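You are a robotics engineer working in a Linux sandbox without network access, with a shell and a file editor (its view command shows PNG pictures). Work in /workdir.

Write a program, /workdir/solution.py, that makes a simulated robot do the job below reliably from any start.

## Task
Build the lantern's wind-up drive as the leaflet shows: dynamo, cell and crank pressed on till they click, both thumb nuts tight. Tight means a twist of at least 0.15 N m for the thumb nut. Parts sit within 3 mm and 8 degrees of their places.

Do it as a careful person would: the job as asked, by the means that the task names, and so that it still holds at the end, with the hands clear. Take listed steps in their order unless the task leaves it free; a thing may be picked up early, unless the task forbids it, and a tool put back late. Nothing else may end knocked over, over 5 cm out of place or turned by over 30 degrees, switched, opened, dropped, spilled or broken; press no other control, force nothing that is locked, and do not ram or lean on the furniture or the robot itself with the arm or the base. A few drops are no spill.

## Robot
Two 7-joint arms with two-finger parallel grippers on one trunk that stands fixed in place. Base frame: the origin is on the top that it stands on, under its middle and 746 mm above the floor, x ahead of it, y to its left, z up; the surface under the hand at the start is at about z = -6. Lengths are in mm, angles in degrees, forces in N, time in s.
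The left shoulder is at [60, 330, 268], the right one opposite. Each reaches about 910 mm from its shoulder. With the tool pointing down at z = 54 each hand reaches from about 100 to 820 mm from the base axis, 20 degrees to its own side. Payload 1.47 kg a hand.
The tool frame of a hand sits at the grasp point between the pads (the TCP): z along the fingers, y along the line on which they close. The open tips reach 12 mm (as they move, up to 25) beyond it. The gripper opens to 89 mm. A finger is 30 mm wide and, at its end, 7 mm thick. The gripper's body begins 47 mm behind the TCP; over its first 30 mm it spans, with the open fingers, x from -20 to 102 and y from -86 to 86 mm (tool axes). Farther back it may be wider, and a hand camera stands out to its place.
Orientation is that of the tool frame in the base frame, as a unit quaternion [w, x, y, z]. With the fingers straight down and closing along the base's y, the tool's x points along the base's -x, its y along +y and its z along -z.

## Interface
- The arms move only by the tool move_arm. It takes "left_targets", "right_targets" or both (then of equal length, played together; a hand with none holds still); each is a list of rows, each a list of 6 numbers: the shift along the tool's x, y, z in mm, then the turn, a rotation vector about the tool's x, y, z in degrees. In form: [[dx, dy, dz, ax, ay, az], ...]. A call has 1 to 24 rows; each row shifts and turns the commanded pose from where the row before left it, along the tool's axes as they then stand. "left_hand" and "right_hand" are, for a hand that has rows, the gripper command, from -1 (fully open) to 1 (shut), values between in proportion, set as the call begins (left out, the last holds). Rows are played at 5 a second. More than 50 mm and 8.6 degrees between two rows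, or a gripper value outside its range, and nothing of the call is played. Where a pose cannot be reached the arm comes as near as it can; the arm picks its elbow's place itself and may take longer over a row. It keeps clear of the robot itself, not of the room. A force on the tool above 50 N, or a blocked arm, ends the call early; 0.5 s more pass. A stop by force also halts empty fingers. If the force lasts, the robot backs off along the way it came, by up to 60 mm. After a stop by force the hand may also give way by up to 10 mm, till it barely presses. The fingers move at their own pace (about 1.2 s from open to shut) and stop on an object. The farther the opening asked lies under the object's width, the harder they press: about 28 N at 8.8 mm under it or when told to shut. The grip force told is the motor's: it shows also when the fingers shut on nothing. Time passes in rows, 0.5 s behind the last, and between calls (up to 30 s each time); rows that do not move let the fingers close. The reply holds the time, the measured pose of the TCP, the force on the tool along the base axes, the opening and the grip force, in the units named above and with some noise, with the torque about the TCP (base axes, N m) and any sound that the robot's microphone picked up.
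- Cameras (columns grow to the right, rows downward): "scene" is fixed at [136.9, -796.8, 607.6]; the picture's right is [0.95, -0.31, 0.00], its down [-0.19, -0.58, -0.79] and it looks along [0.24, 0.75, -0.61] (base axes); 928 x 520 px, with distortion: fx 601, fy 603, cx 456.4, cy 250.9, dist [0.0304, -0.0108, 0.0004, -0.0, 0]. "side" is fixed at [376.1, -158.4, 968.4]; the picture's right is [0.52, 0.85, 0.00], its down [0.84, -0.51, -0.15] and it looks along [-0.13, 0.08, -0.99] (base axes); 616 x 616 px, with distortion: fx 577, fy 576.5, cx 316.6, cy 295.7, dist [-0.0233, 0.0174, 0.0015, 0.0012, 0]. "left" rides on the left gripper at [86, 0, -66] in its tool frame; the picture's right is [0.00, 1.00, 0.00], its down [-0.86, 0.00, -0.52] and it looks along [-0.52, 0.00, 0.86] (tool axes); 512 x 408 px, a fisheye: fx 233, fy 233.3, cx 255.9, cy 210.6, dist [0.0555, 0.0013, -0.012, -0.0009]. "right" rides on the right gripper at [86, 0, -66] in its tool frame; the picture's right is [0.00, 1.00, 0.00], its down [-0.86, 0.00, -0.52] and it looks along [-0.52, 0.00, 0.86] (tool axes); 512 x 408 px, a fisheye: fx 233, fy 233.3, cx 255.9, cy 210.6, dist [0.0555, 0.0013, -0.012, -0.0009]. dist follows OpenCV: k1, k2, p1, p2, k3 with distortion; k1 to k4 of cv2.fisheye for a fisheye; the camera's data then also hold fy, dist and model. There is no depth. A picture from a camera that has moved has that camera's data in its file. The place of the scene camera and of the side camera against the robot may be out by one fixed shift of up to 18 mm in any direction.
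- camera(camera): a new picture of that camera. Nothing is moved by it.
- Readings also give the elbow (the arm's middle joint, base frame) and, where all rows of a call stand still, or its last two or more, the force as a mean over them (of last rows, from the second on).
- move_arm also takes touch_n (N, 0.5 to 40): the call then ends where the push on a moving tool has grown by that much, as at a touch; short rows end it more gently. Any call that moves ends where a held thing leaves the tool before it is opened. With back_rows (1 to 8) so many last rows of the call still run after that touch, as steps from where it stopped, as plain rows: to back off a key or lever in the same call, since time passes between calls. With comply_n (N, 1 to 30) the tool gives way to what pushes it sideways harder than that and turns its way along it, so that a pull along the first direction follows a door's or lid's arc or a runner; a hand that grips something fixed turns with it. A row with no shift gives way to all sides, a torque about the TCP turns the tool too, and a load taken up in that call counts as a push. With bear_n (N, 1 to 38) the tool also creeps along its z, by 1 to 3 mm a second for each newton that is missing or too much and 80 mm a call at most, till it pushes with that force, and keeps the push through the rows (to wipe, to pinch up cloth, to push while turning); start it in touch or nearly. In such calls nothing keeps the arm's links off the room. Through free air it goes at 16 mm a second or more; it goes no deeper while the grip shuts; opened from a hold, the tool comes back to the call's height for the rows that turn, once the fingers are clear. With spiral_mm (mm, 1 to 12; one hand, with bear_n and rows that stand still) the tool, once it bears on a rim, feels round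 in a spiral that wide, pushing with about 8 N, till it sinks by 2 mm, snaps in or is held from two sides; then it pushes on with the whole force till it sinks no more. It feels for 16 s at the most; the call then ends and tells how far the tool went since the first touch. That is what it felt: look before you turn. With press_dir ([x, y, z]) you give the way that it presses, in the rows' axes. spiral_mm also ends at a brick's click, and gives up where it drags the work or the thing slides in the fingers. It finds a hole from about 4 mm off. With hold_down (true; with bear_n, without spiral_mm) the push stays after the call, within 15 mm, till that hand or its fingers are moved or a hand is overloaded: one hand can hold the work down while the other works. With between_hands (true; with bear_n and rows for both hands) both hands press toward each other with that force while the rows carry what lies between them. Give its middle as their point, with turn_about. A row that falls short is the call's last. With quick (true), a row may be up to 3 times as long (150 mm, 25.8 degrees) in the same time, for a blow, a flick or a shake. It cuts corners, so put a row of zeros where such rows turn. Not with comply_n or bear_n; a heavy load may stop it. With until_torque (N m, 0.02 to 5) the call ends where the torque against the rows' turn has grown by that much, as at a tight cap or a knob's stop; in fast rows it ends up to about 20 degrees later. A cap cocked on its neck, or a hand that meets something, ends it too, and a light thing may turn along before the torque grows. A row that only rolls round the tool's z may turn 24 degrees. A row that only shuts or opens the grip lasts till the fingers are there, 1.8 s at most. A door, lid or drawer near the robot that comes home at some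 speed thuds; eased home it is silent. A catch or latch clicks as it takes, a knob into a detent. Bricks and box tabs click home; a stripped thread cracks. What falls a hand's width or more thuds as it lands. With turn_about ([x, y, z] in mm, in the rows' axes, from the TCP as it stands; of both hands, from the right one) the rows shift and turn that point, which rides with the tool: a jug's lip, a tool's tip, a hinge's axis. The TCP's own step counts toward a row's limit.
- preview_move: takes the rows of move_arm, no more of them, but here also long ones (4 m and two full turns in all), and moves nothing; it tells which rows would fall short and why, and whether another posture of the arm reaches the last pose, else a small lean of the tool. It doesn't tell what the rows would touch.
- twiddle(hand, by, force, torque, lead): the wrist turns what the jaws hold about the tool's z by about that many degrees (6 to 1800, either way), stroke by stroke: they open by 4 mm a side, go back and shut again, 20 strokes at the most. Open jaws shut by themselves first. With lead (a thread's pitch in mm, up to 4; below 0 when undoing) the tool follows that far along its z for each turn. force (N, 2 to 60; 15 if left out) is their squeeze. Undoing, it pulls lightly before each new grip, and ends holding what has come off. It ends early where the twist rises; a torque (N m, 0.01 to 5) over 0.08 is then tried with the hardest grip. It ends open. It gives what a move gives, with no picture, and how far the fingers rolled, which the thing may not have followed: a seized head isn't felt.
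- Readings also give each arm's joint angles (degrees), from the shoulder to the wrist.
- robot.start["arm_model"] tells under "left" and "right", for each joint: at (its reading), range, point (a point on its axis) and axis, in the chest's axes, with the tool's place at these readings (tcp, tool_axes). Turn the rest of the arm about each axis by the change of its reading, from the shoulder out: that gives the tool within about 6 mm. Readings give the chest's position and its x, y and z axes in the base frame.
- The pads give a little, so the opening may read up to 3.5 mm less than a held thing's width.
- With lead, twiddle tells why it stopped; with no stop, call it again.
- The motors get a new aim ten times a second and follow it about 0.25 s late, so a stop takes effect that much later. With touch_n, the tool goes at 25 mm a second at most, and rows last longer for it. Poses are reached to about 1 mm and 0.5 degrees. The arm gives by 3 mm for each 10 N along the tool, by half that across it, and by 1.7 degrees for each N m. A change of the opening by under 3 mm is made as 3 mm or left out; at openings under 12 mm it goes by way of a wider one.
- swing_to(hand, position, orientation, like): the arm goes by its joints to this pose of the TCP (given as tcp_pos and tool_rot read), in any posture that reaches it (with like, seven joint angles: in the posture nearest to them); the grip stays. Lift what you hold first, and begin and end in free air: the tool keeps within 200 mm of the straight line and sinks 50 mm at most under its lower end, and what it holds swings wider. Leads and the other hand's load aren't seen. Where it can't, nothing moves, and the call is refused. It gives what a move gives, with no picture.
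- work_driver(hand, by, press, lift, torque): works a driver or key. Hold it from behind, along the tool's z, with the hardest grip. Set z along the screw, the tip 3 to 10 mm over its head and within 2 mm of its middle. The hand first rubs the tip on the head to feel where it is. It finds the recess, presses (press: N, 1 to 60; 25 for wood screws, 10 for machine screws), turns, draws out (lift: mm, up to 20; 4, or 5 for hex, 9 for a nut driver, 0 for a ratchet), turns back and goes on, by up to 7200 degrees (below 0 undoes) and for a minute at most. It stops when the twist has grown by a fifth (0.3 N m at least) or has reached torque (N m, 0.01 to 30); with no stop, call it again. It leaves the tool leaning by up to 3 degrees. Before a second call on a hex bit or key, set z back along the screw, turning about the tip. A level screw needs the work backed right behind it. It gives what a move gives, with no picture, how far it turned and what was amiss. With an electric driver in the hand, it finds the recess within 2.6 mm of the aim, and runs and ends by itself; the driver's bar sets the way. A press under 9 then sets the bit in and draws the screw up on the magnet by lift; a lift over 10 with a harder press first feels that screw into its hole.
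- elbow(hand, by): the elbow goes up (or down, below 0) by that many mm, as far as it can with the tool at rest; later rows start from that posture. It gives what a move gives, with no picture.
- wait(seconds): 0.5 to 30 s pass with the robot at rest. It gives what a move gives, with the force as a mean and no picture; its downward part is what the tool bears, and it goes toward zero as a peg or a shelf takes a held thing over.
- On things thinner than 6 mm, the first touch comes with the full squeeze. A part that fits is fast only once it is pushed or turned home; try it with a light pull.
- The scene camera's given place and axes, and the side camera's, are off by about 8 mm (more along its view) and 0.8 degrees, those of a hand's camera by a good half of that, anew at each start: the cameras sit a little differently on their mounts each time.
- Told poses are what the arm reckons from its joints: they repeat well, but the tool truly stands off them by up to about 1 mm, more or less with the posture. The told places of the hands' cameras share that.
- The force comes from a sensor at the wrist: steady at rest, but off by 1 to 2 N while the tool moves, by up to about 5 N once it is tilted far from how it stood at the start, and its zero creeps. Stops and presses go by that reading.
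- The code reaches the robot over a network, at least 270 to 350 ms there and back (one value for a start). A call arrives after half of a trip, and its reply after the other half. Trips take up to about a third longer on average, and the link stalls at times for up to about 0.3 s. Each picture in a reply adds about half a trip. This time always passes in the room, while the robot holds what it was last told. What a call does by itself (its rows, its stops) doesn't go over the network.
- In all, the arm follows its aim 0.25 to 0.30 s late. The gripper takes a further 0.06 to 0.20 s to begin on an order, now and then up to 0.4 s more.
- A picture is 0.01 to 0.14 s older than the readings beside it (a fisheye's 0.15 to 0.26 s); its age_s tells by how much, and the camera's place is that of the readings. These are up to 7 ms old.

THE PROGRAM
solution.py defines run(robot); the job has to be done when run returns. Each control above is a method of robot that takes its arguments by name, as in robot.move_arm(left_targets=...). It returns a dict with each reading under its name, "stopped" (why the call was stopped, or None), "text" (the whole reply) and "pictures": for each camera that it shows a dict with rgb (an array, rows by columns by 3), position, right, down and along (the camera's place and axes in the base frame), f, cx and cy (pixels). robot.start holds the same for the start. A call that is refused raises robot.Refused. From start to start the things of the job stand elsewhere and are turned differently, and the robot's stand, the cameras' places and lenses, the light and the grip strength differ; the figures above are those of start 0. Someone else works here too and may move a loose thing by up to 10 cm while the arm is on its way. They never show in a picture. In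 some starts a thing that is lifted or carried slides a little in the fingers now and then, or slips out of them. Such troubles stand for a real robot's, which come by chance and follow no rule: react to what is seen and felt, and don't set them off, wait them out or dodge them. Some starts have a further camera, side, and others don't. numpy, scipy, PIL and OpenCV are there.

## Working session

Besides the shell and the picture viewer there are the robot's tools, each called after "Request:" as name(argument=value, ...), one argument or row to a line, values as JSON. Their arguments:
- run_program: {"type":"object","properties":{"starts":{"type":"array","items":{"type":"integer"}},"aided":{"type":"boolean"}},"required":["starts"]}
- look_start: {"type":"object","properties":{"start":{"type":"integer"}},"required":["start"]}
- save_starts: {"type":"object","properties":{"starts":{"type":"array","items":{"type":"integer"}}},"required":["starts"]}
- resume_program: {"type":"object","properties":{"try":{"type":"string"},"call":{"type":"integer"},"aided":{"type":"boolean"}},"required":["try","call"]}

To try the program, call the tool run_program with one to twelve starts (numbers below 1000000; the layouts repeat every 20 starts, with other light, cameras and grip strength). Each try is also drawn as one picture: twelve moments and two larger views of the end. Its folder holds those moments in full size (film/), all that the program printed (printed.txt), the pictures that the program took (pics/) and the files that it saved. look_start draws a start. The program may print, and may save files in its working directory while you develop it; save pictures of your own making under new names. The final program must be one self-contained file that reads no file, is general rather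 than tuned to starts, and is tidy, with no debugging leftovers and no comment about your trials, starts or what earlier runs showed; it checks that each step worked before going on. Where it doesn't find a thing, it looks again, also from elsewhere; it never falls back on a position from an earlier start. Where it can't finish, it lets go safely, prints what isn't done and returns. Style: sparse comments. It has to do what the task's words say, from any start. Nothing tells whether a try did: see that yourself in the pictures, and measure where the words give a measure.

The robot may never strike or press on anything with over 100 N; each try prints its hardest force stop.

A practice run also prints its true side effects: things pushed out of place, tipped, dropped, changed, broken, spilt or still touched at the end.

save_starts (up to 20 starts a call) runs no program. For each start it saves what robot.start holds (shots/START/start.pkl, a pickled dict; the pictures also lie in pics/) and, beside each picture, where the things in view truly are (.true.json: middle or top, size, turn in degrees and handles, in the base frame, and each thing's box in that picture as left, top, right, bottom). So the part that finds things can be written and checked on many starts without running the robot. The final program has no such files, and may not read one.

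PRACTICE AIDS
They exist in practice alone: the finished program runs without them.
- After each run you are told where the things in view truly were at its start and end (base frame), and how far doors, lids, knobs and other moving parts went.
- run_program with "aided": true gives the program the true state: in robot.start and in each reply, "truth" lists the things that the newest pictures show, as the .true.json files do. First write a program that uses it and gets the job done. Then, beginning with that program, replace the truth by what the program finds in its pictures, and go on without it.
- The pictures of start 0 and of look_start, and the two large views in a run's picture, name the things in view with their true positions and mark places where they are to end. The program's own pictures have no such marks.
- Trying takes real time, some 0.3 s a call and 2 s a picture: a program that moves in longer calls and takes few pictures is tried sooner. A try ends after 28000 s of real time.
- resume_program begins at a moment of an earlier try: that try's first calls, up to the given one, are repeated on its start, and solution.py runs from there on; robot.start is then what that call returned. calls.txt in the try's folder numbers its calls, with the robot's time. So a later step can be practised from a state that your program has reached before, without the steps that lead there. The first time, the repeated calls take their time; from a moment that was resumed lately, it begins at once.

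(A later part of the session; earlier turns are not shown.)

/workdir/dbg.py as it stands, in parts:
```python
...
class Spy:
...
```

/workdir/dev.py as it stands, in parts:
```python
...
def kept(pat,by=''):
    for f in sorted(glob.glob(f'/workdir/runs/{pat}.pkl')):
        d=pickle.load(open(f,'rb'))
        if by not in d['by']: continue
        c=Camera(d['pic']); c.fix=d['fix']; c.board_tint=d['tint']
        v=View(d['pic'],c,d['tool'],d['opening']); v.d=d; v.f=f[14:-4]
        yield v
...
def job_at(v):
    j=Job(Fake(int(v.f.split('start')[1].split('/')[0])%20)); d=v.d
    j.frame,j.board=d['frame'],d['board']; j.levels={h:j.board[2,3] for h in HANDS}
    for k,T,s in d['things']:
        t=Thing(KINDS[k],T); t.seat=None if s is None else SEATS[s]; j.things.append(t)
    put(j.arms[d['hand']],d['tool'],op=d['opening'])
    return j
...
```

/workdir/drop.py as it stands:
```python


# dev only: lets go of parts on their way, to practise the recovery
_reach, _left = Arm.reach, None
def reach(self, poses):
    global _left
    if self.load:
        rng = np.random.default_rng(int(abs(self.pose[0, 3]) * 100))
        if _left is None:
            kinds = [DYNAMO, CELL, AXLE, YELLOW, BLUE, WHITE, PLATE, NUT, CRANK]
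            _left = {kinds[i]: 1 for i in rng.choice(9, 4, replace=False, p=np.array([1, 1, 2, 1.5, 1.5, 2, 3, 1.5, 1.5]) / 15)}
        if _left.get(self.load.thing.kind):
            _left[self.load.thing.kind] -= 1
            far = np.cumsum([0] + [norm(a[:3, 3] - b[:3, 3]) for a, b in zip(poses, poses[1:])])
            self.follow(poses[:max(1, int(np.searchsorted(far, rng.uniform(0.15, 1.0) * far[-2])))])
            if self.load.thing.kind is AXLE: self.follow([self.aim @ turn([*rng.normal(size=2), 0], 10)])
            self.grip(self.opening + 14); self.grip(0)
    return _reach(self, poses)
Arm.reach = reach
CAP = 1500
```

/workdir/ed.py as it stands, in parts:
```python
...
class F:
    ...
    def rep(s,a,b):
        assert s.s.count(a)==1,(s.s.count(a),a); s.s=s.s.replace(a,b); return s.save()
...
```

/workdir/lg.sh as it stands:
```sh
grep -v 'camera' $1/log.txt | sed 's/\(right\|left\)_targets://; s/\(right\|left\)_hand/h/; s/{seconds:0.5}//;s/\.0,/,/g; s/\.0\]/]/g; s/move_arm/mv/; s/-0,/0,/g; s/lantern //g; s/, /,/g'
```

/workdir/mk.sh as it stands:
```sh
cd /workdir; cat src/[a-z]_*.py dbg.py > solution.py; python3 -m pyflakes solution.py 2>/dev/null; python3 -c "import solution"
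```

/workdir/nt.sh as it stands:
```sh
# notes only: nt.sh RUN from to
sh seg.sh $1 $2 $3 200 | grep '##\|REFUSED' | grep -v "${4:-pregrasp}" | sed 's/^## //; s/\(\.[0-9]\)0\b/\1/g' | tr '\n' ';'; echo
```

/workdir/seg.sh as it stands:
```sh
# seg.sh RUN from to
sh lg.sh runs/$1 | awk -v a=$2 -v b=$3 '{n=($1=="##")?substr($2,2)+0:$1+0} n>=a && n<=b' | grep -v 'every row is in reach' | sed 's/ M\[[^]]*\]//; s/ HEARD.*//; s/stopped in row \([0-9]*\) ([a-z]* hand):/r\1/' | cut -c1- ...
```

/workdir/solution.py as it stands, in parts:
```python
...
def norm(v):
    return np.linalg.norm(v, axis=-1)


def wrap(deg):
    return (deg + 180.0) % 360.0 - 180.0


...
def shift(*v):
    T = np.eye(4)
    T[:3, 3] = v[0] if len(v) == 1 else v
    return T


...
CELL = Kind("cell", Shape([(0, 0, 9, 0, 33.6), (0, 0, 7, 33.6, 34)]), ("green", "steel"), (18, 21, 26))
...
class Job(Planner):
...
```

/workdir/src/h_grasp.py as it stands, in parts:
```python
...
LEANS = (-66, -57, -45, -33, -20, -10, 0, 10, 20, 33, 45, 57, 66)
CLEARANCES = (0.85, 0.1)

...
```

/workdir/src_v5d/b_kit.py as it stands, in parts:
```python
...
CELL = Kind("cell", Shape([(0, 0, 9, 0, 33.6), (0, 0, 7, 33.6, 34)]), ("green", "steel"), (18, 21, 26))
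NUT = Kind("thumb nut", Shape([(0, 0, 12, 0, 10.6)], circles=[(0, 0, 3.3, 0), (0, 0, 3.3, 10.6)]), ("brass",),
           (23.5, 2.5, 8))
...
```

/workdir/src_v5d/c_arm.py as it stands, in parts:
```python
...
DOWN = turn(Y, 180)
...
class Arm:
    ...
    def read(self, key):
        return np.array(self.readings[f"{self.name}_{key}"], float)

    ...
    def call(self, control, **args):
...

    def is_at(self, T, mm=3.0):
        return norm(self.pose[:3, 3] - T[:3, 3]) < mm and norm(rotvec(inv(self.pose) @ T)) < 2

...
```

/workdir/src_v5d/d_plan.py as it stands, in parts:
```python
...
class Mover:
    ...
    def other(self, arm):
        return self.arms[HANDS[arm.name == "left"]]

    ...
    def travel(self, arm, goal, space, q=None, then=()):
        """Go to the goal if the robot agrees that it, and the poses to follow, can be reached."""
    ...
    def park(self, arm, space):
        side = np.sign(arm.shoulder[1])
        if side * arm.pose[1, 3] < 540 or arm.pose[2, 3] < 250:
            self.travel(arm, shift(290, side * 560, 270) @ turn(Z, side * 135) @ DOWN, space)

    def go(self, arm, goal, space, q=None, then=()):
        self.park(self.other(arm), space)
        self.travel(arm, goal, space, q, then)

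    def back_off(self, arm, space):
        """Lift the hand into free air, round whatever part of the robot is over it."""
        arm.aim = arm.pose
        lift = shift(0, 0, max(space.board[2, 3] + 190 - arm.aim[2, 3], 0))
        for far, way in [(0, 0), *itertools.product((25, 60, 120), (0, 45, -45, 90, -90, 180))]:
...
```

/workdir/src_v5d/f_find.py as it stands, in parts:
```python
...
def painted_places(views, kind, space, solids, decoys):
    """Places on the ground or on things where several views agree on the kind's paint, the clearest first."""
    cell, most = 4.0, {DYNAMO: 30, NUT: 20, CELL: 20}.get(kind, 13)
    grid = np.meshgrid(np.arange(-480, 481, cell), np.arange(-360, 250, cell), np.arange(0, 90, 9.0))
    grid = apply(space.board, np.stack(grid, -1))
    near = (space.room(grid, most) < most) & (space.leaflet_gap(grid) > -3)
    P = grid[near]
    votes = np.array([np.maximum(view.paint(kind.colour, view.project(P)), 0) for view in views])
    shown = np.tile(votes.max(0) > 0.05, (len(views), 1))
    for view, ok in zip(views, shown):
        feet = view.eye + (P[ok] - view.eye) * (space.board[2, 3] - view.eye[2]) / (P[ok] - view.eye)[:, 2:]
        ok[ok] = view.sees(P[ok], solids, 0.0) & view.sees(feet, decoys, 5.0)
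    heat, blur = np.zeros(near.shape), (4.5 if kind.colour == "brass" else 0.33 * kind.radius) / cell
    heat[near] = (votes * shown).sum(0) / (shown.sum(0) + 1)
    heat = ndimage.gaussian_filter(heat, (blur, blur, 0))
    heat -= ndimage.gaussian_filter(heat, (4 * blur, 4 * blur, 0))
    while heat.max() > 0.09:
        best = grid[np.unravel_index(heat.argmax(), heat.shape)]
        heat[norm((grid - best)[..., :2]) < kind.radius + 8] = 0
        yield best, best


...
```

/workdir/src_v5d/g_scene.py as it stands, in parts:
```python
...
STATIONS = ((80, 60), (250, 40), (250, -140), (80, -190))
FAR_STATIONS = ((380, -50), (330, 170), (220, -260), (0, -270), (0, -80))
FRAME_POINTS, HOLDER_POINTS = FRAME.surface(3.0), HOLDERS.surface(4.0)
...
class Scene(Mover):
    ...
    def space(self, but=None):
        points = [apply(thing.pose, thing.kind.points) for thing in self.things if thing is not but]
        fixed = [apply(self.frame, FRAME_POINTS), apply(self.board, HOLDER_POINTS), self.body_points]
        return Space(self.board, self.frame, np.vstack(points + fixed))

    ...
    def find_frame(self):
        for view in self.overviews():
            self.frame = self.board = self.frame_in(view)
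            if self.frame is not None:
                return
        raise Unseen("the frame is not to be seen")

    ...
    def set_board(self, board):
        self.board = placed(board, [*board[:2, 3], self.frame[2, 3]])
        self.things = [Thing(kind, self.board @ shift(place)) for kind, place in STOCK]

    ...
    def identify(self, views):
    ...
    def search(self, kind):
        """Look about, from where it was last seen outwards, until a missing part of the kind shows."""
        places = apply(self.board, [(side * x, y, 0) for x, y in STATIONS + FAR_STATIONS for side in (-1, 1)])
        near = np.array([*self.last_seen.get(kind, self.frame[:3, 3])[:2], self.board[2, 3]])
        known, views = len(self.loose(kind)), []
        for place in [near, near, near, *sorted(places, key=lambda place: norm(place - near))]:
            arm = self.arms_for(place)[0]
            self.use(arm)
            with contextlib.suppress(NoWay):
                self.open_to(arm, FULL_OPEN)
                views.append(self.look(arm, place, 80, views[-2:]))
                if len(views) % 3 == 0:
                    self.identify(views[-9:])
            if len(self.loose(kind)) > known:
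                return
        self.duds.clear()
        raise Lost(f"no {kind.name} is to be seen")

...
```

```bash
cd /workdir && sh mk.sh; L=$(find runs/019_start306 -name log.txt); n=$(grep -m1 "stops so far" $L | cut -d' ' -f1); sh seg.sh 019_start306 $((n-14)) $((n+3)) 260 | sed 's/stops so far: 1,the hardest at 68 N//'
```

```text
773 l mv {[53.5,-50.8,7.7,2.7,-9.8,30.5]} t1816.7 p[276.2,-210.5,72] F[0.6,0.4,0.3] o34.0 g0.1 
## @773 plan crank left True [2.00,0.10,0.49] lean 10.00 10.00 left 0.00 [0.00,0.00,8.74] 20
## @774 pregrasp crank 184 0.53 [-0.04,0.52,-0.00]
775 l mv {touch_n:5,[1.6,-0.1,9.1,0.2,-0.2,-0]} t1818.6 p[276.3,-210.4,62.7] F[0.5,0,0.2] o34.0 g0.0 
776 l mv {touch_n:5,[5.1,-0.2,28,0,0.2,0.1]} t1820.7 p[276.3,-210.4,33.8] F[0.2,0.2,-0.1] o34.0 g0.1 
777 l mv {[0,0,0,0,0,0],h:1.0} t1822.3 p[276.3,-210.4,34] F[0.3,0.4,-0.3] o20.0 g28.1 
779 l preview_move {[-32.7,-60.4,-123.6,-7.5,-0.5,-274.6]}  left hand would fall short: row 9,10,11,12,13,14,15,16,17 (row 9: joint 6,7 at its end (1 is at the shoulder); short by 2.0 mm and 4.0 degrees; another posture of the arm reaches the last pose)
780 l preview_move {[-35.9,-59.2,-124.3,-7.5,0.1,-274.6]}  left hand would fall short: row 9,10,11,12,13,14,15,16,17 (row 9: joint 6,7 at its end (1 is at the shoulder); short by 4.0 mm and 6.0 degrees; another posture of the arm reaches the last pose)
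781 l preview_move {[-165.4,279.4,-109.6,-17.6,-1.9,-273.8]}  left hand would fall short: row 10,11,12,13,14,15,16,17 (row 10: joint 6,7 at its end (1 is at the shoulder); short by 3.0 mm and 2.0 degrees; another posture of the arm reaches the last pose)
## @781 TROUBLE no free way for the left arm
782 l wait  t1826.1 p[276.3,-210.4,34] F[0.5,0.6,-0.1] o20.0 g27.4 
783 l preview_move {[-28.5,-0.3,-158.1,0,0,0]}  left hand would fall short: row 2 (row 2: joint 6 at its end (1 is at the shoulder); short by 40.0 mm and 0.0 degrees; another posture of the arm reaches the last pose)
784 l preview_move {[-53.9,1.9,-158.6,0,0,0]}  left hand would fall short: row 2 (row 2: joint 6 at its end (1 is at the shoulder); short by 91.0 mm and 0.0 degrees; another posture of the arm reaches the last pose)
786 l mv {[-45.2,18.9,-160.2,0,0,0]} t1829.4 p[281.5,-200.7,32.5] F[1.9,2.8,2.9] o20.0 g28.1 q[84,72,-43,44,-147,-70,54]  | r2 the force on the tool passed its limit at 68 N (the readings are from after the stop); the command
787 l elbow {by:200} t1830.9 p[278.2,-202.1,32.2] F[1.1,2.1,1.9] o20.0 g27.6 q[79,70,-24,43,-166,-67,62] left hand out of reach,approached as far as the arm can: row 1 | 
789 l mv {[-1.5,-8.6,-38.5,1.8,-0.9,1.7]} t1833.3 p[272.6,-212.1,70.1] F[0.4,0.4,-0.3] o20.0 g27.9 
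```

```bash
cd /workdir && L=$(find runs/019_start307 -name log.txt); grep -E "##.*thumb nut" $L | sed 's/^## //; s/thumb nut//; s/\(\.[0-9]\)[0-9]/\1/g; s/TROUBLE no way.*/NW/' | cut -c1-90 | awk 'NR<17 || NR>36' | head -30 | tr '\n' ';'
```

```text
@76 identify  0.6 [[289.6,-31.2,5.8],3.6];@76 identify  0.6 [[454.6,-156.7,6.1],4.2];@611 inspect  1.1 [288.9,-30.3,7.4] 3.6 [-0.7,0.9,1.4] 0.5;@614 plan  right True [0.0,0.0,1.4] lean 0.0 0.0 left 0.0 [0.0,0.0,6.5] 23.5;@615 pregrasp  102 0.5 [-0.2,-0.0,-0.0];@623 TROUBLE the  slipped out;@642 identify  0.6 [[433.4,-216.6,6.4],7.5];@652 inspect  -0.6 [462.3,-151.4,11.9] 111.7 [7.7,5.2,5.7] -1.6;@652 TROUBLE the  is not where it was;@668 identify  0.8 [[345.5,-25.8,11.4],10.3];@681 inspect  1.1 [432.8,-217.3,5.0] 3.4 [-0.6,-0.7,-1.4] -2.0;@684 plan  left True [0.0,1.8,1.7] lean 0.0 0.0 left 0.0 [0.0,0.0,6.5] 23.5;@685 pregrasp  101 0.6 [0.5,0.4,0.0];@701 seated  1 0.6 [-0.0,-0.0,5.0] 60.0;@707 seated  1 0.5 [-0.0,0.0,2.0] -0.0;@714 seated  1 0.6 [0.0,-0.0,1.0] 0.0;@882 NW;@897 inspect  0.7 [345.4,-22.6,11.6] 1.5 [-0.1,0.0,-0.5] -1.1;@897 NW;@913 inspect  0.7 [345.7,-22.5,11.5] 2.2 [0.3,0.1,-0.6] -1.4;@913 NW;@928 inspect  0.7 [345.7,-22.8,11.4] 2.2 [-0.0,-0.3,-0.5] -1.4;@928 NW;@943 inspect  0.6 [344.3,-21.6,12.2] 0.5 [-1.3,1.1,0.2] -0.3;@950 plan  right False [7.0,2.0,0.3] lean 10.0 10.0 left 0.0 [0.0,0.0,8.0] 23.5;@951 pregrasp  75 0.2 [-0.1,-0.0,-0.0];@970 inspect  0.9 [339.5,55.0,5.1] 3.1 [-0.6,0.2,-0.9] -1.6;@973 plan  right True [0.0,0.0,1.4] lean 0.0 0.0 left 0.0 [0.0,0.0,6.5] 23.5;@974 pregrasp  101 0.5 [-0.1,0.2,-0.0];@996 seated  1 0.1 [-0.0,-0.0,7.1] -45.0;
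```

```bash
cd /workdir && L=$(find runs/019_start306 -name log.txt); awk '$1>=715 && $1<=918' $L | grep -E ' q\[' | sed -E 's/^([0-9]+) (.) (\w+).* p(\[[^]]*\]).* q(\[[^]]*\]).*/\1\2 \4 \5/; s/\.[0-9]//g' | tr '\n' ';'; echo; sh nt.sh 019_start306 735 773; echo; for r in runs/01[2-9]_*; do L=$(find $r -name log.txt); c=$(grep -oE ' q\[[^]]*\]' $L | tr -d ' q[]' | awk -F, '$6<-10' | wc -l); [ $c -gt 0 ] && echo -n "${r:5}:$c "; done
```

```text
720l [230,-138,99] [31,20,41,120,-18,46,37];724l [262,-188,91] [34,27,42,117,-58,42,-28];725l [213,-238,74] [38,32,43,118,-90,34,-100];732l [251,-176,90] [6,34,60,125,-29,25,-81];733l [291,-197,72] [-3,62,61,136,-10,-28,-61];738l [292,-197,88] [29,41,19,129,-53,-44,2];740l [265,-187,82] [77,64,-27,47,-155,-74,143];742l [265,-187,82] [77,64,-27,47,-155,-74,143];746l [316,-141,82] [73,56,-28,61,-155,-68,163];750l [316,-141,82] [65,54,-7,60,-173,-66,174];752l [313,-150,83] [73,58,-26,57,-156,-70,75];755l [313,-150,83] [73,58,-26,57,-156,-70,75];759l [313,-150,83] [73,58,-26,57,-156,-70,75];763l [313,-150,83] [73,58,-26,57,-156,-70,75];767l [313,-150,83] [73,58,-26,57,-156,-70,75];771l [313,-150,83] [73,58,-26,57,-156,-70,75];786l [281,-200,32] [84,72,-43,44,-147,-70,54];787l [278,-202,32] [79,70,-24,43,-166,-67,62];800l [276,-185,199] [83,58,-41,41,-154,-83,53];801l [276,-185,199] [83,58,-41,41,-154,-83,53];803r [290,-559,270] [-174,41,141,136,-25,78,-66];804l [276,-185,199] [83,58,-41,41,-154,-83,53];806l [482,104,244] [62,39,-56,75,-154,-77,53];807l [285,559,271] [40,18,-101,112,-161,-73,68];809r [290,-559,269] [-174,41,141,137,-25,78,-66];811r [547,-217,199] [-122,-10,132,113,9,60,-38];814r [323,-262,72] [-131,27,139,166,-29,38,-40];817r [311,-233,72] [-112,34,125,166,-42,44,-114];819r [311,-234,72] [-136,25,152,168,-20,36,-130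];825r [312,-244,81] [-136,24,150,164,-14,43,-50];826r [275,-209,72] [-126,24,148,165,-11,45,37];833r [406,-82,130] [-116,4,149,140,10,39,115];877r [358,-13,154] [-88,2,135,131,-1,50,148];884r [307,-65,175] [-79,27,129,142,-24,58,65];885r [253,-120,140] [-72,56,122,156,-48,70,-23];887r [253,-120,139] [-112,32,158,160,-14,52,-51];895r [458,-168,155] [-100,4,122,132,-4,50,-144];908r [403,-118,135] [-96,8,128,138,-8,47,-51];917r [288,-559,270] [-155,55,131,135,-38,89,-52];
@753 inspect crank 0.64 [292.09,-212.42,16.91] 0.29 [1.67,7.08,-11.75] -1.85;@758 noway left 0.42;@762 noway left 1.45;@766 noway left 1.62;@770 noway left 2.65;@773 plan crank left True [2.0,0.1,0.49] lean 10.0 10.0 left 0.0 [0.0,0.0,8.74] 20;

019_start306:19 
```

```bash
cd /workdir && cat > /tmp/s.py <<'E'
from ed import F
f=F('h_grasp.py').rep('CLEARANCES = (0.85, 0.1)','CLEARANCES = (0.85, 0.1, -0.7)')
f=F('c_arm.py').rep('''    def is_at(self''','''    def reset_posture(self):
        self.call("swing_to", hand=self.name, position=self.read("tcp_pos").tolist(),
                  orientation=self.read("tool_rot").tolist(), like=wrap(self.joints).tolist())
        self.aim = self.pose

    def is_at(self''')
f=F('d_plan.py').rep('''        self.park(self.other(arm), space)
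        self.travel(''','''        self.park(self.other(arm), space)
        wrist_turned_over = arm.read("joint angles")[5] < -10
        if wrist_turned_over and not arm.load:
            with contextlib.suppress(Trouble):
                self.park(arm, space)
                arm.reset_posture()
        self.travel(''')
f=F('f_find.py').rep('np.arange(-480, 481, cell), np.arange(-360, 250, cell)','np.arange(-660, 661, cell), np.arange(-380, 280, cell)')
f=F('g_scene.py').rep('(0, -270), (0, -80))','(0, -270), (0, -80), (520, -140), (520, 100), (400, -260))')
f.rep('''        for place in [near, near, near, *sorted(places, key=lambda place: norm(place - near))]:''','''        for count, place in enumerate([near, near, near, *sorted(places, key=lambda place: norm(place - near))], 1):''')
f.rep('''                if len(views) % 3 == 0:
                    self.identify(views[-9:])
''','''            if count % 3 == 0 and views:
                self.identify(views[-9:])
''')
E
python3 - < /tmp/s.py; cat > /tmp/s.py <<'E'
exec(open('dev.py').read())
vs=[v for v in kept('019_start317/k0[1-3]*','search')][:21]
j=job_at(vs[-1])
for n in range(3,22,3):
    t0=time.time(); j.things=[t for t in j.things if t.kind is not CELL]; j.identify(vs[max(n-9,0):n])
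print(time.time()-t0)
E
python3 - < /tmp/s.py | cut -c1-100
cat > exp6.py <<'E'


def run(robot):
    robot = Spy(robot); job = Job(robot); job.find_frame(); job.set_board(job.frame); sp = job.space()
    for arm in job.arms.values():
        job.park(arm, sp)
    for arm in job.arms.values():
        q = arm.joints; like = wrap(q + [0, 0, 0, 0, 180, -2 * q[5], 180])
        try: arm.call("swing_to", hand=arm.name, position=arm.read("tcp_pos").tolist(), orientation=arm.read("tool_rot").tolist(), like=like.tolist())
        except Trouble as e: print(str(e)[:200])
        print(arm.name, q.round(), arm.read("joint angles"))
        job.go(arm, shift(300, np.sign(arm.shoulder[1]) * 200, 250) @ DOWN, sp); print(arm.read("joint angles"))
E
cat src/[a-z]_*.py dbg.py exp6.py > solution.py
```

```text
## identify cell 0.7 (array([156.67, -14.84,  13.53]), 92.10336799536206)
## identify cell 0.34 (array([156.58, -14.77,  13.66]), 90.60238016833496)
## identify cell 0.21 False
## identify cell 0.4 (array([187.83, 534.61,   3.5 ]), 92.91783130048353)
## identify cell 0.53 (array([188.87, 532.28,   4.27]), 86.78003160661926)
## identify cell 0.5 (array([187.78, 533.57,   3.97]), 92.37991319296428)
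## identify cell 0.51 (array([188.06, 533.46,   4.05]), 86.01447918234565)
2.2907538414001465
```

Request:
run_program(
  starts=[13,18],
  aided=true,
)

```text
start 13: the program ran to its end; ended at 54 s after 16 calls; force stops 0; side effects: none; picture: runs/020_start13/film.png
truly, at the start (base frame, mm): axle middle [191.0, 310.0, 36.0], turned -84.0 degrees; axle middle [196.0, 265.0, 36.0], turned -84.0 degrees; axle middle [201.0, 220.0, 36.0], turned -84.0 degrees; yellow gear middle [414.0, 328.0, 12.0], turned 39.0 degrees; blue gear middle [233.0, 337.0, 12.0], turned 85.0 degrees; white gear middle [373.0, -157.0, 20.0], turned -2.0 degrees; top plate middle [218.0, 71.0, 17.0], turned -84.0 degrees; dynamo middle [170.0, 51.0, 19.0], turned -29.0 degrees; storage cell middle [450.0, 112.0, 12.0], turned 103.0 degrees; thumb nut middle [164.0, 109.0, 8.0], turned -144.0 degrees; thumb nut middle [459.0, -55.0, 8.0], turned -1.0 degrees; lantern crank middle [468.0, -177.0, 3.0], turned -11.0 degrees; leaflet middle [581.0, 136.0, 136.0], turned -84.0 degrees; project board middle [419.0, 118.0, 8.0], turned -84.0 degrees; lantern drive frame middle [354.0, 111.0, 41.0], turned -84.0 degrees
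truly, at the end (base frame, mm): axle middle [191.0, 310.0, 36.0], turned -84.0 degrees; axle middle [196.0, 265.0, 36.0], turned -84.0 degrees; axle middle [201.0, 220.0, 36.0], turned -84.0 degrees; yellow gear middle [414.0, 328.0, 12.0], turned 39.0 degrees; blue gear middle [233.0, 337.0, 12.0], turned 85.0 degrees; white gear middle [373.0, -157.0, 20.0], turned -2.0 degrees; top plate middle [218.0, 71.0, 17.0], turned -84.0 degrees; dynamo middle [170.0, 51.0, 19.0], turned -29.0 degrees; storage cell middle [450.0, 112.0, 12.0], turned 103.0 degrees; thumb nut middle [164.0, 109.0, 8.0], turned -144.0 degrees; thumb nut middle [459.0, -55.0, 8.0], turned -1.0 degrees; lantern crank middle [468.0, -177.0, 3.0], turned -11.0 degrees; lantern drive frame middle [354.0, 111.0, 41.0], turned -84.0 degrees; project board middle [419.0, 118.0, 8.0], turned -84.0 degrees
left [-45. -30.   0. 138.   0.  72. -90.] [-145.4  -25.9   78.7  111.7 -153.8  -75.4   59.7]
[  12.2  -42.6   13.1  148.2    8.9   74.  -161.1]
right [-45. -30.   0. 137.  -0.  72. -90.] [-127.5   14.2   94.8  110.2  165.   -71.9  107.2]
[  11.6  -42.2   13.3  148.     9.4   73.5 -161.2]

start 18: the program ran to its end; ended at 49 s after 15 calls; force stops 0; side effects: none; picture: runs/020_start18/film.png
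truly, at the start (base frame, mm): axle middle [163.0, 125.0, 35.0], turned -84.0 degrees; axle middle [168.0, 81.0, 35.0], turned -84.0 degrees; axle middle [173.0, 36.0, 35.0], turned -84.0 degrees; yellow gear middle [311.0, 98.0, 12.0], turned 95.0 degrees; blue gear middle [399.0, 213.0, 8.0], turned 123.0 degrees; white gear middle [413.0, -299.0, 21.0], turned 57.0 degrees; top plate middle [189.0, -113.0, 17.0], turned -84.0 degrees; dynamo middle [316.0, 162.0, 18.0], turned -180.0 degrees; storage cell middle [139.0, -180.0, 11.0], turned -142.0 degrees; thumb nut middle [428.0, -73.0, 8.0], turned -80.0 degrees; thumb nut middle [495.0, -324.0, 4.0], turned -57.0 degrees; lantern crank middle [208.0, -328.0, 11.0], turned -51.0 degrees; leaflet middle [553.0, -48.0, 135.0], turned -84.0 degrees; lantern drive frame middle [326.0, -73.0, 41.0], turned -84.0 degrees; project board middle [390.0, -66.0, 8.0], turned -84.0 degrees
truly, at the end (base frame, mm): axle middle [163.0, 125.0, 35.0], turned -84.0 degrees; axle middle [168.0, 81.0, 35.0], turned -84.0 degrees; axle middle [173.0, 36.0, 35.0], turned -84.0 degrees; yellow gear middle [311.0, 98.0, 12.0], turned 95.0 degrees; blue gear middle [399.0, 213.0, 8.0], turned 123.0 degrees; white gear middle [413.0, -299.0, 21.0], turned 57.0 degrees; top plate middle [189.0, -113.0, 17.0], turned -84.0 degrees; dynamo middle [316.0, 162.0, 18.0], turned -180.0 degrees; storage cell middle [139.0, -180.0, 11.0], turned -142.0 degrees; thumb nut middle [428.0, -73.0, 8.0], turned -80.0 degrees; thumb nut middle [495.0, -324.0, 4.0], turned -57.0 degrees; lantern crank middle [208.0, -328.0, 11.0], turned -51.0 degrees; lantern drive frame middle [326.0, -73.0, 41.0], turned -84.0 degrees; project board middle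 [390.0, -66.0, 8.0], turned -84.0 degrees; leaflet middle [553.0, -48.0, 135.0], turned -84.0 degrees
left [-45. -30.   0. 138.   0.  72. -90.] [-144.9  -26.1   78.   111.9 -153.5  -75.3   59.3]
[  12.   -42.9   13.4  148.3    9.1   73.9 -161. ]
right [-45. -30.   0. 138.   0.  72. -90.] [-145.   -26.3   77.9  112.  -153.3  -75.4   59.4]
[  12.5  -42.2   12.5  147.9    8.8   73.8 -160.5]
```

```bash
cd /workdir && cat mk.sh && sh mk.sh && timeout 500 python3 dry.py 0 1 0.0 | tail -5; wc -l src/*.py
```

```text
cd /workdir; cat src/[a-z]_*.py dbg.py > solution.py; python3 -m pyflakes solution.py 2>/dev/null; python3 -c "import solution"
done
12 71
   229 src/a_geom.py
    88 src/b_kit.py
   202 src/c_arm.py
   252 src/d_plan.py
   240 src/e_see.py
   271 src/f_find.py
   305 src/g_scene.py
   224 src/h_grasp.py
   404 src/i_job.py
  2215 total
```

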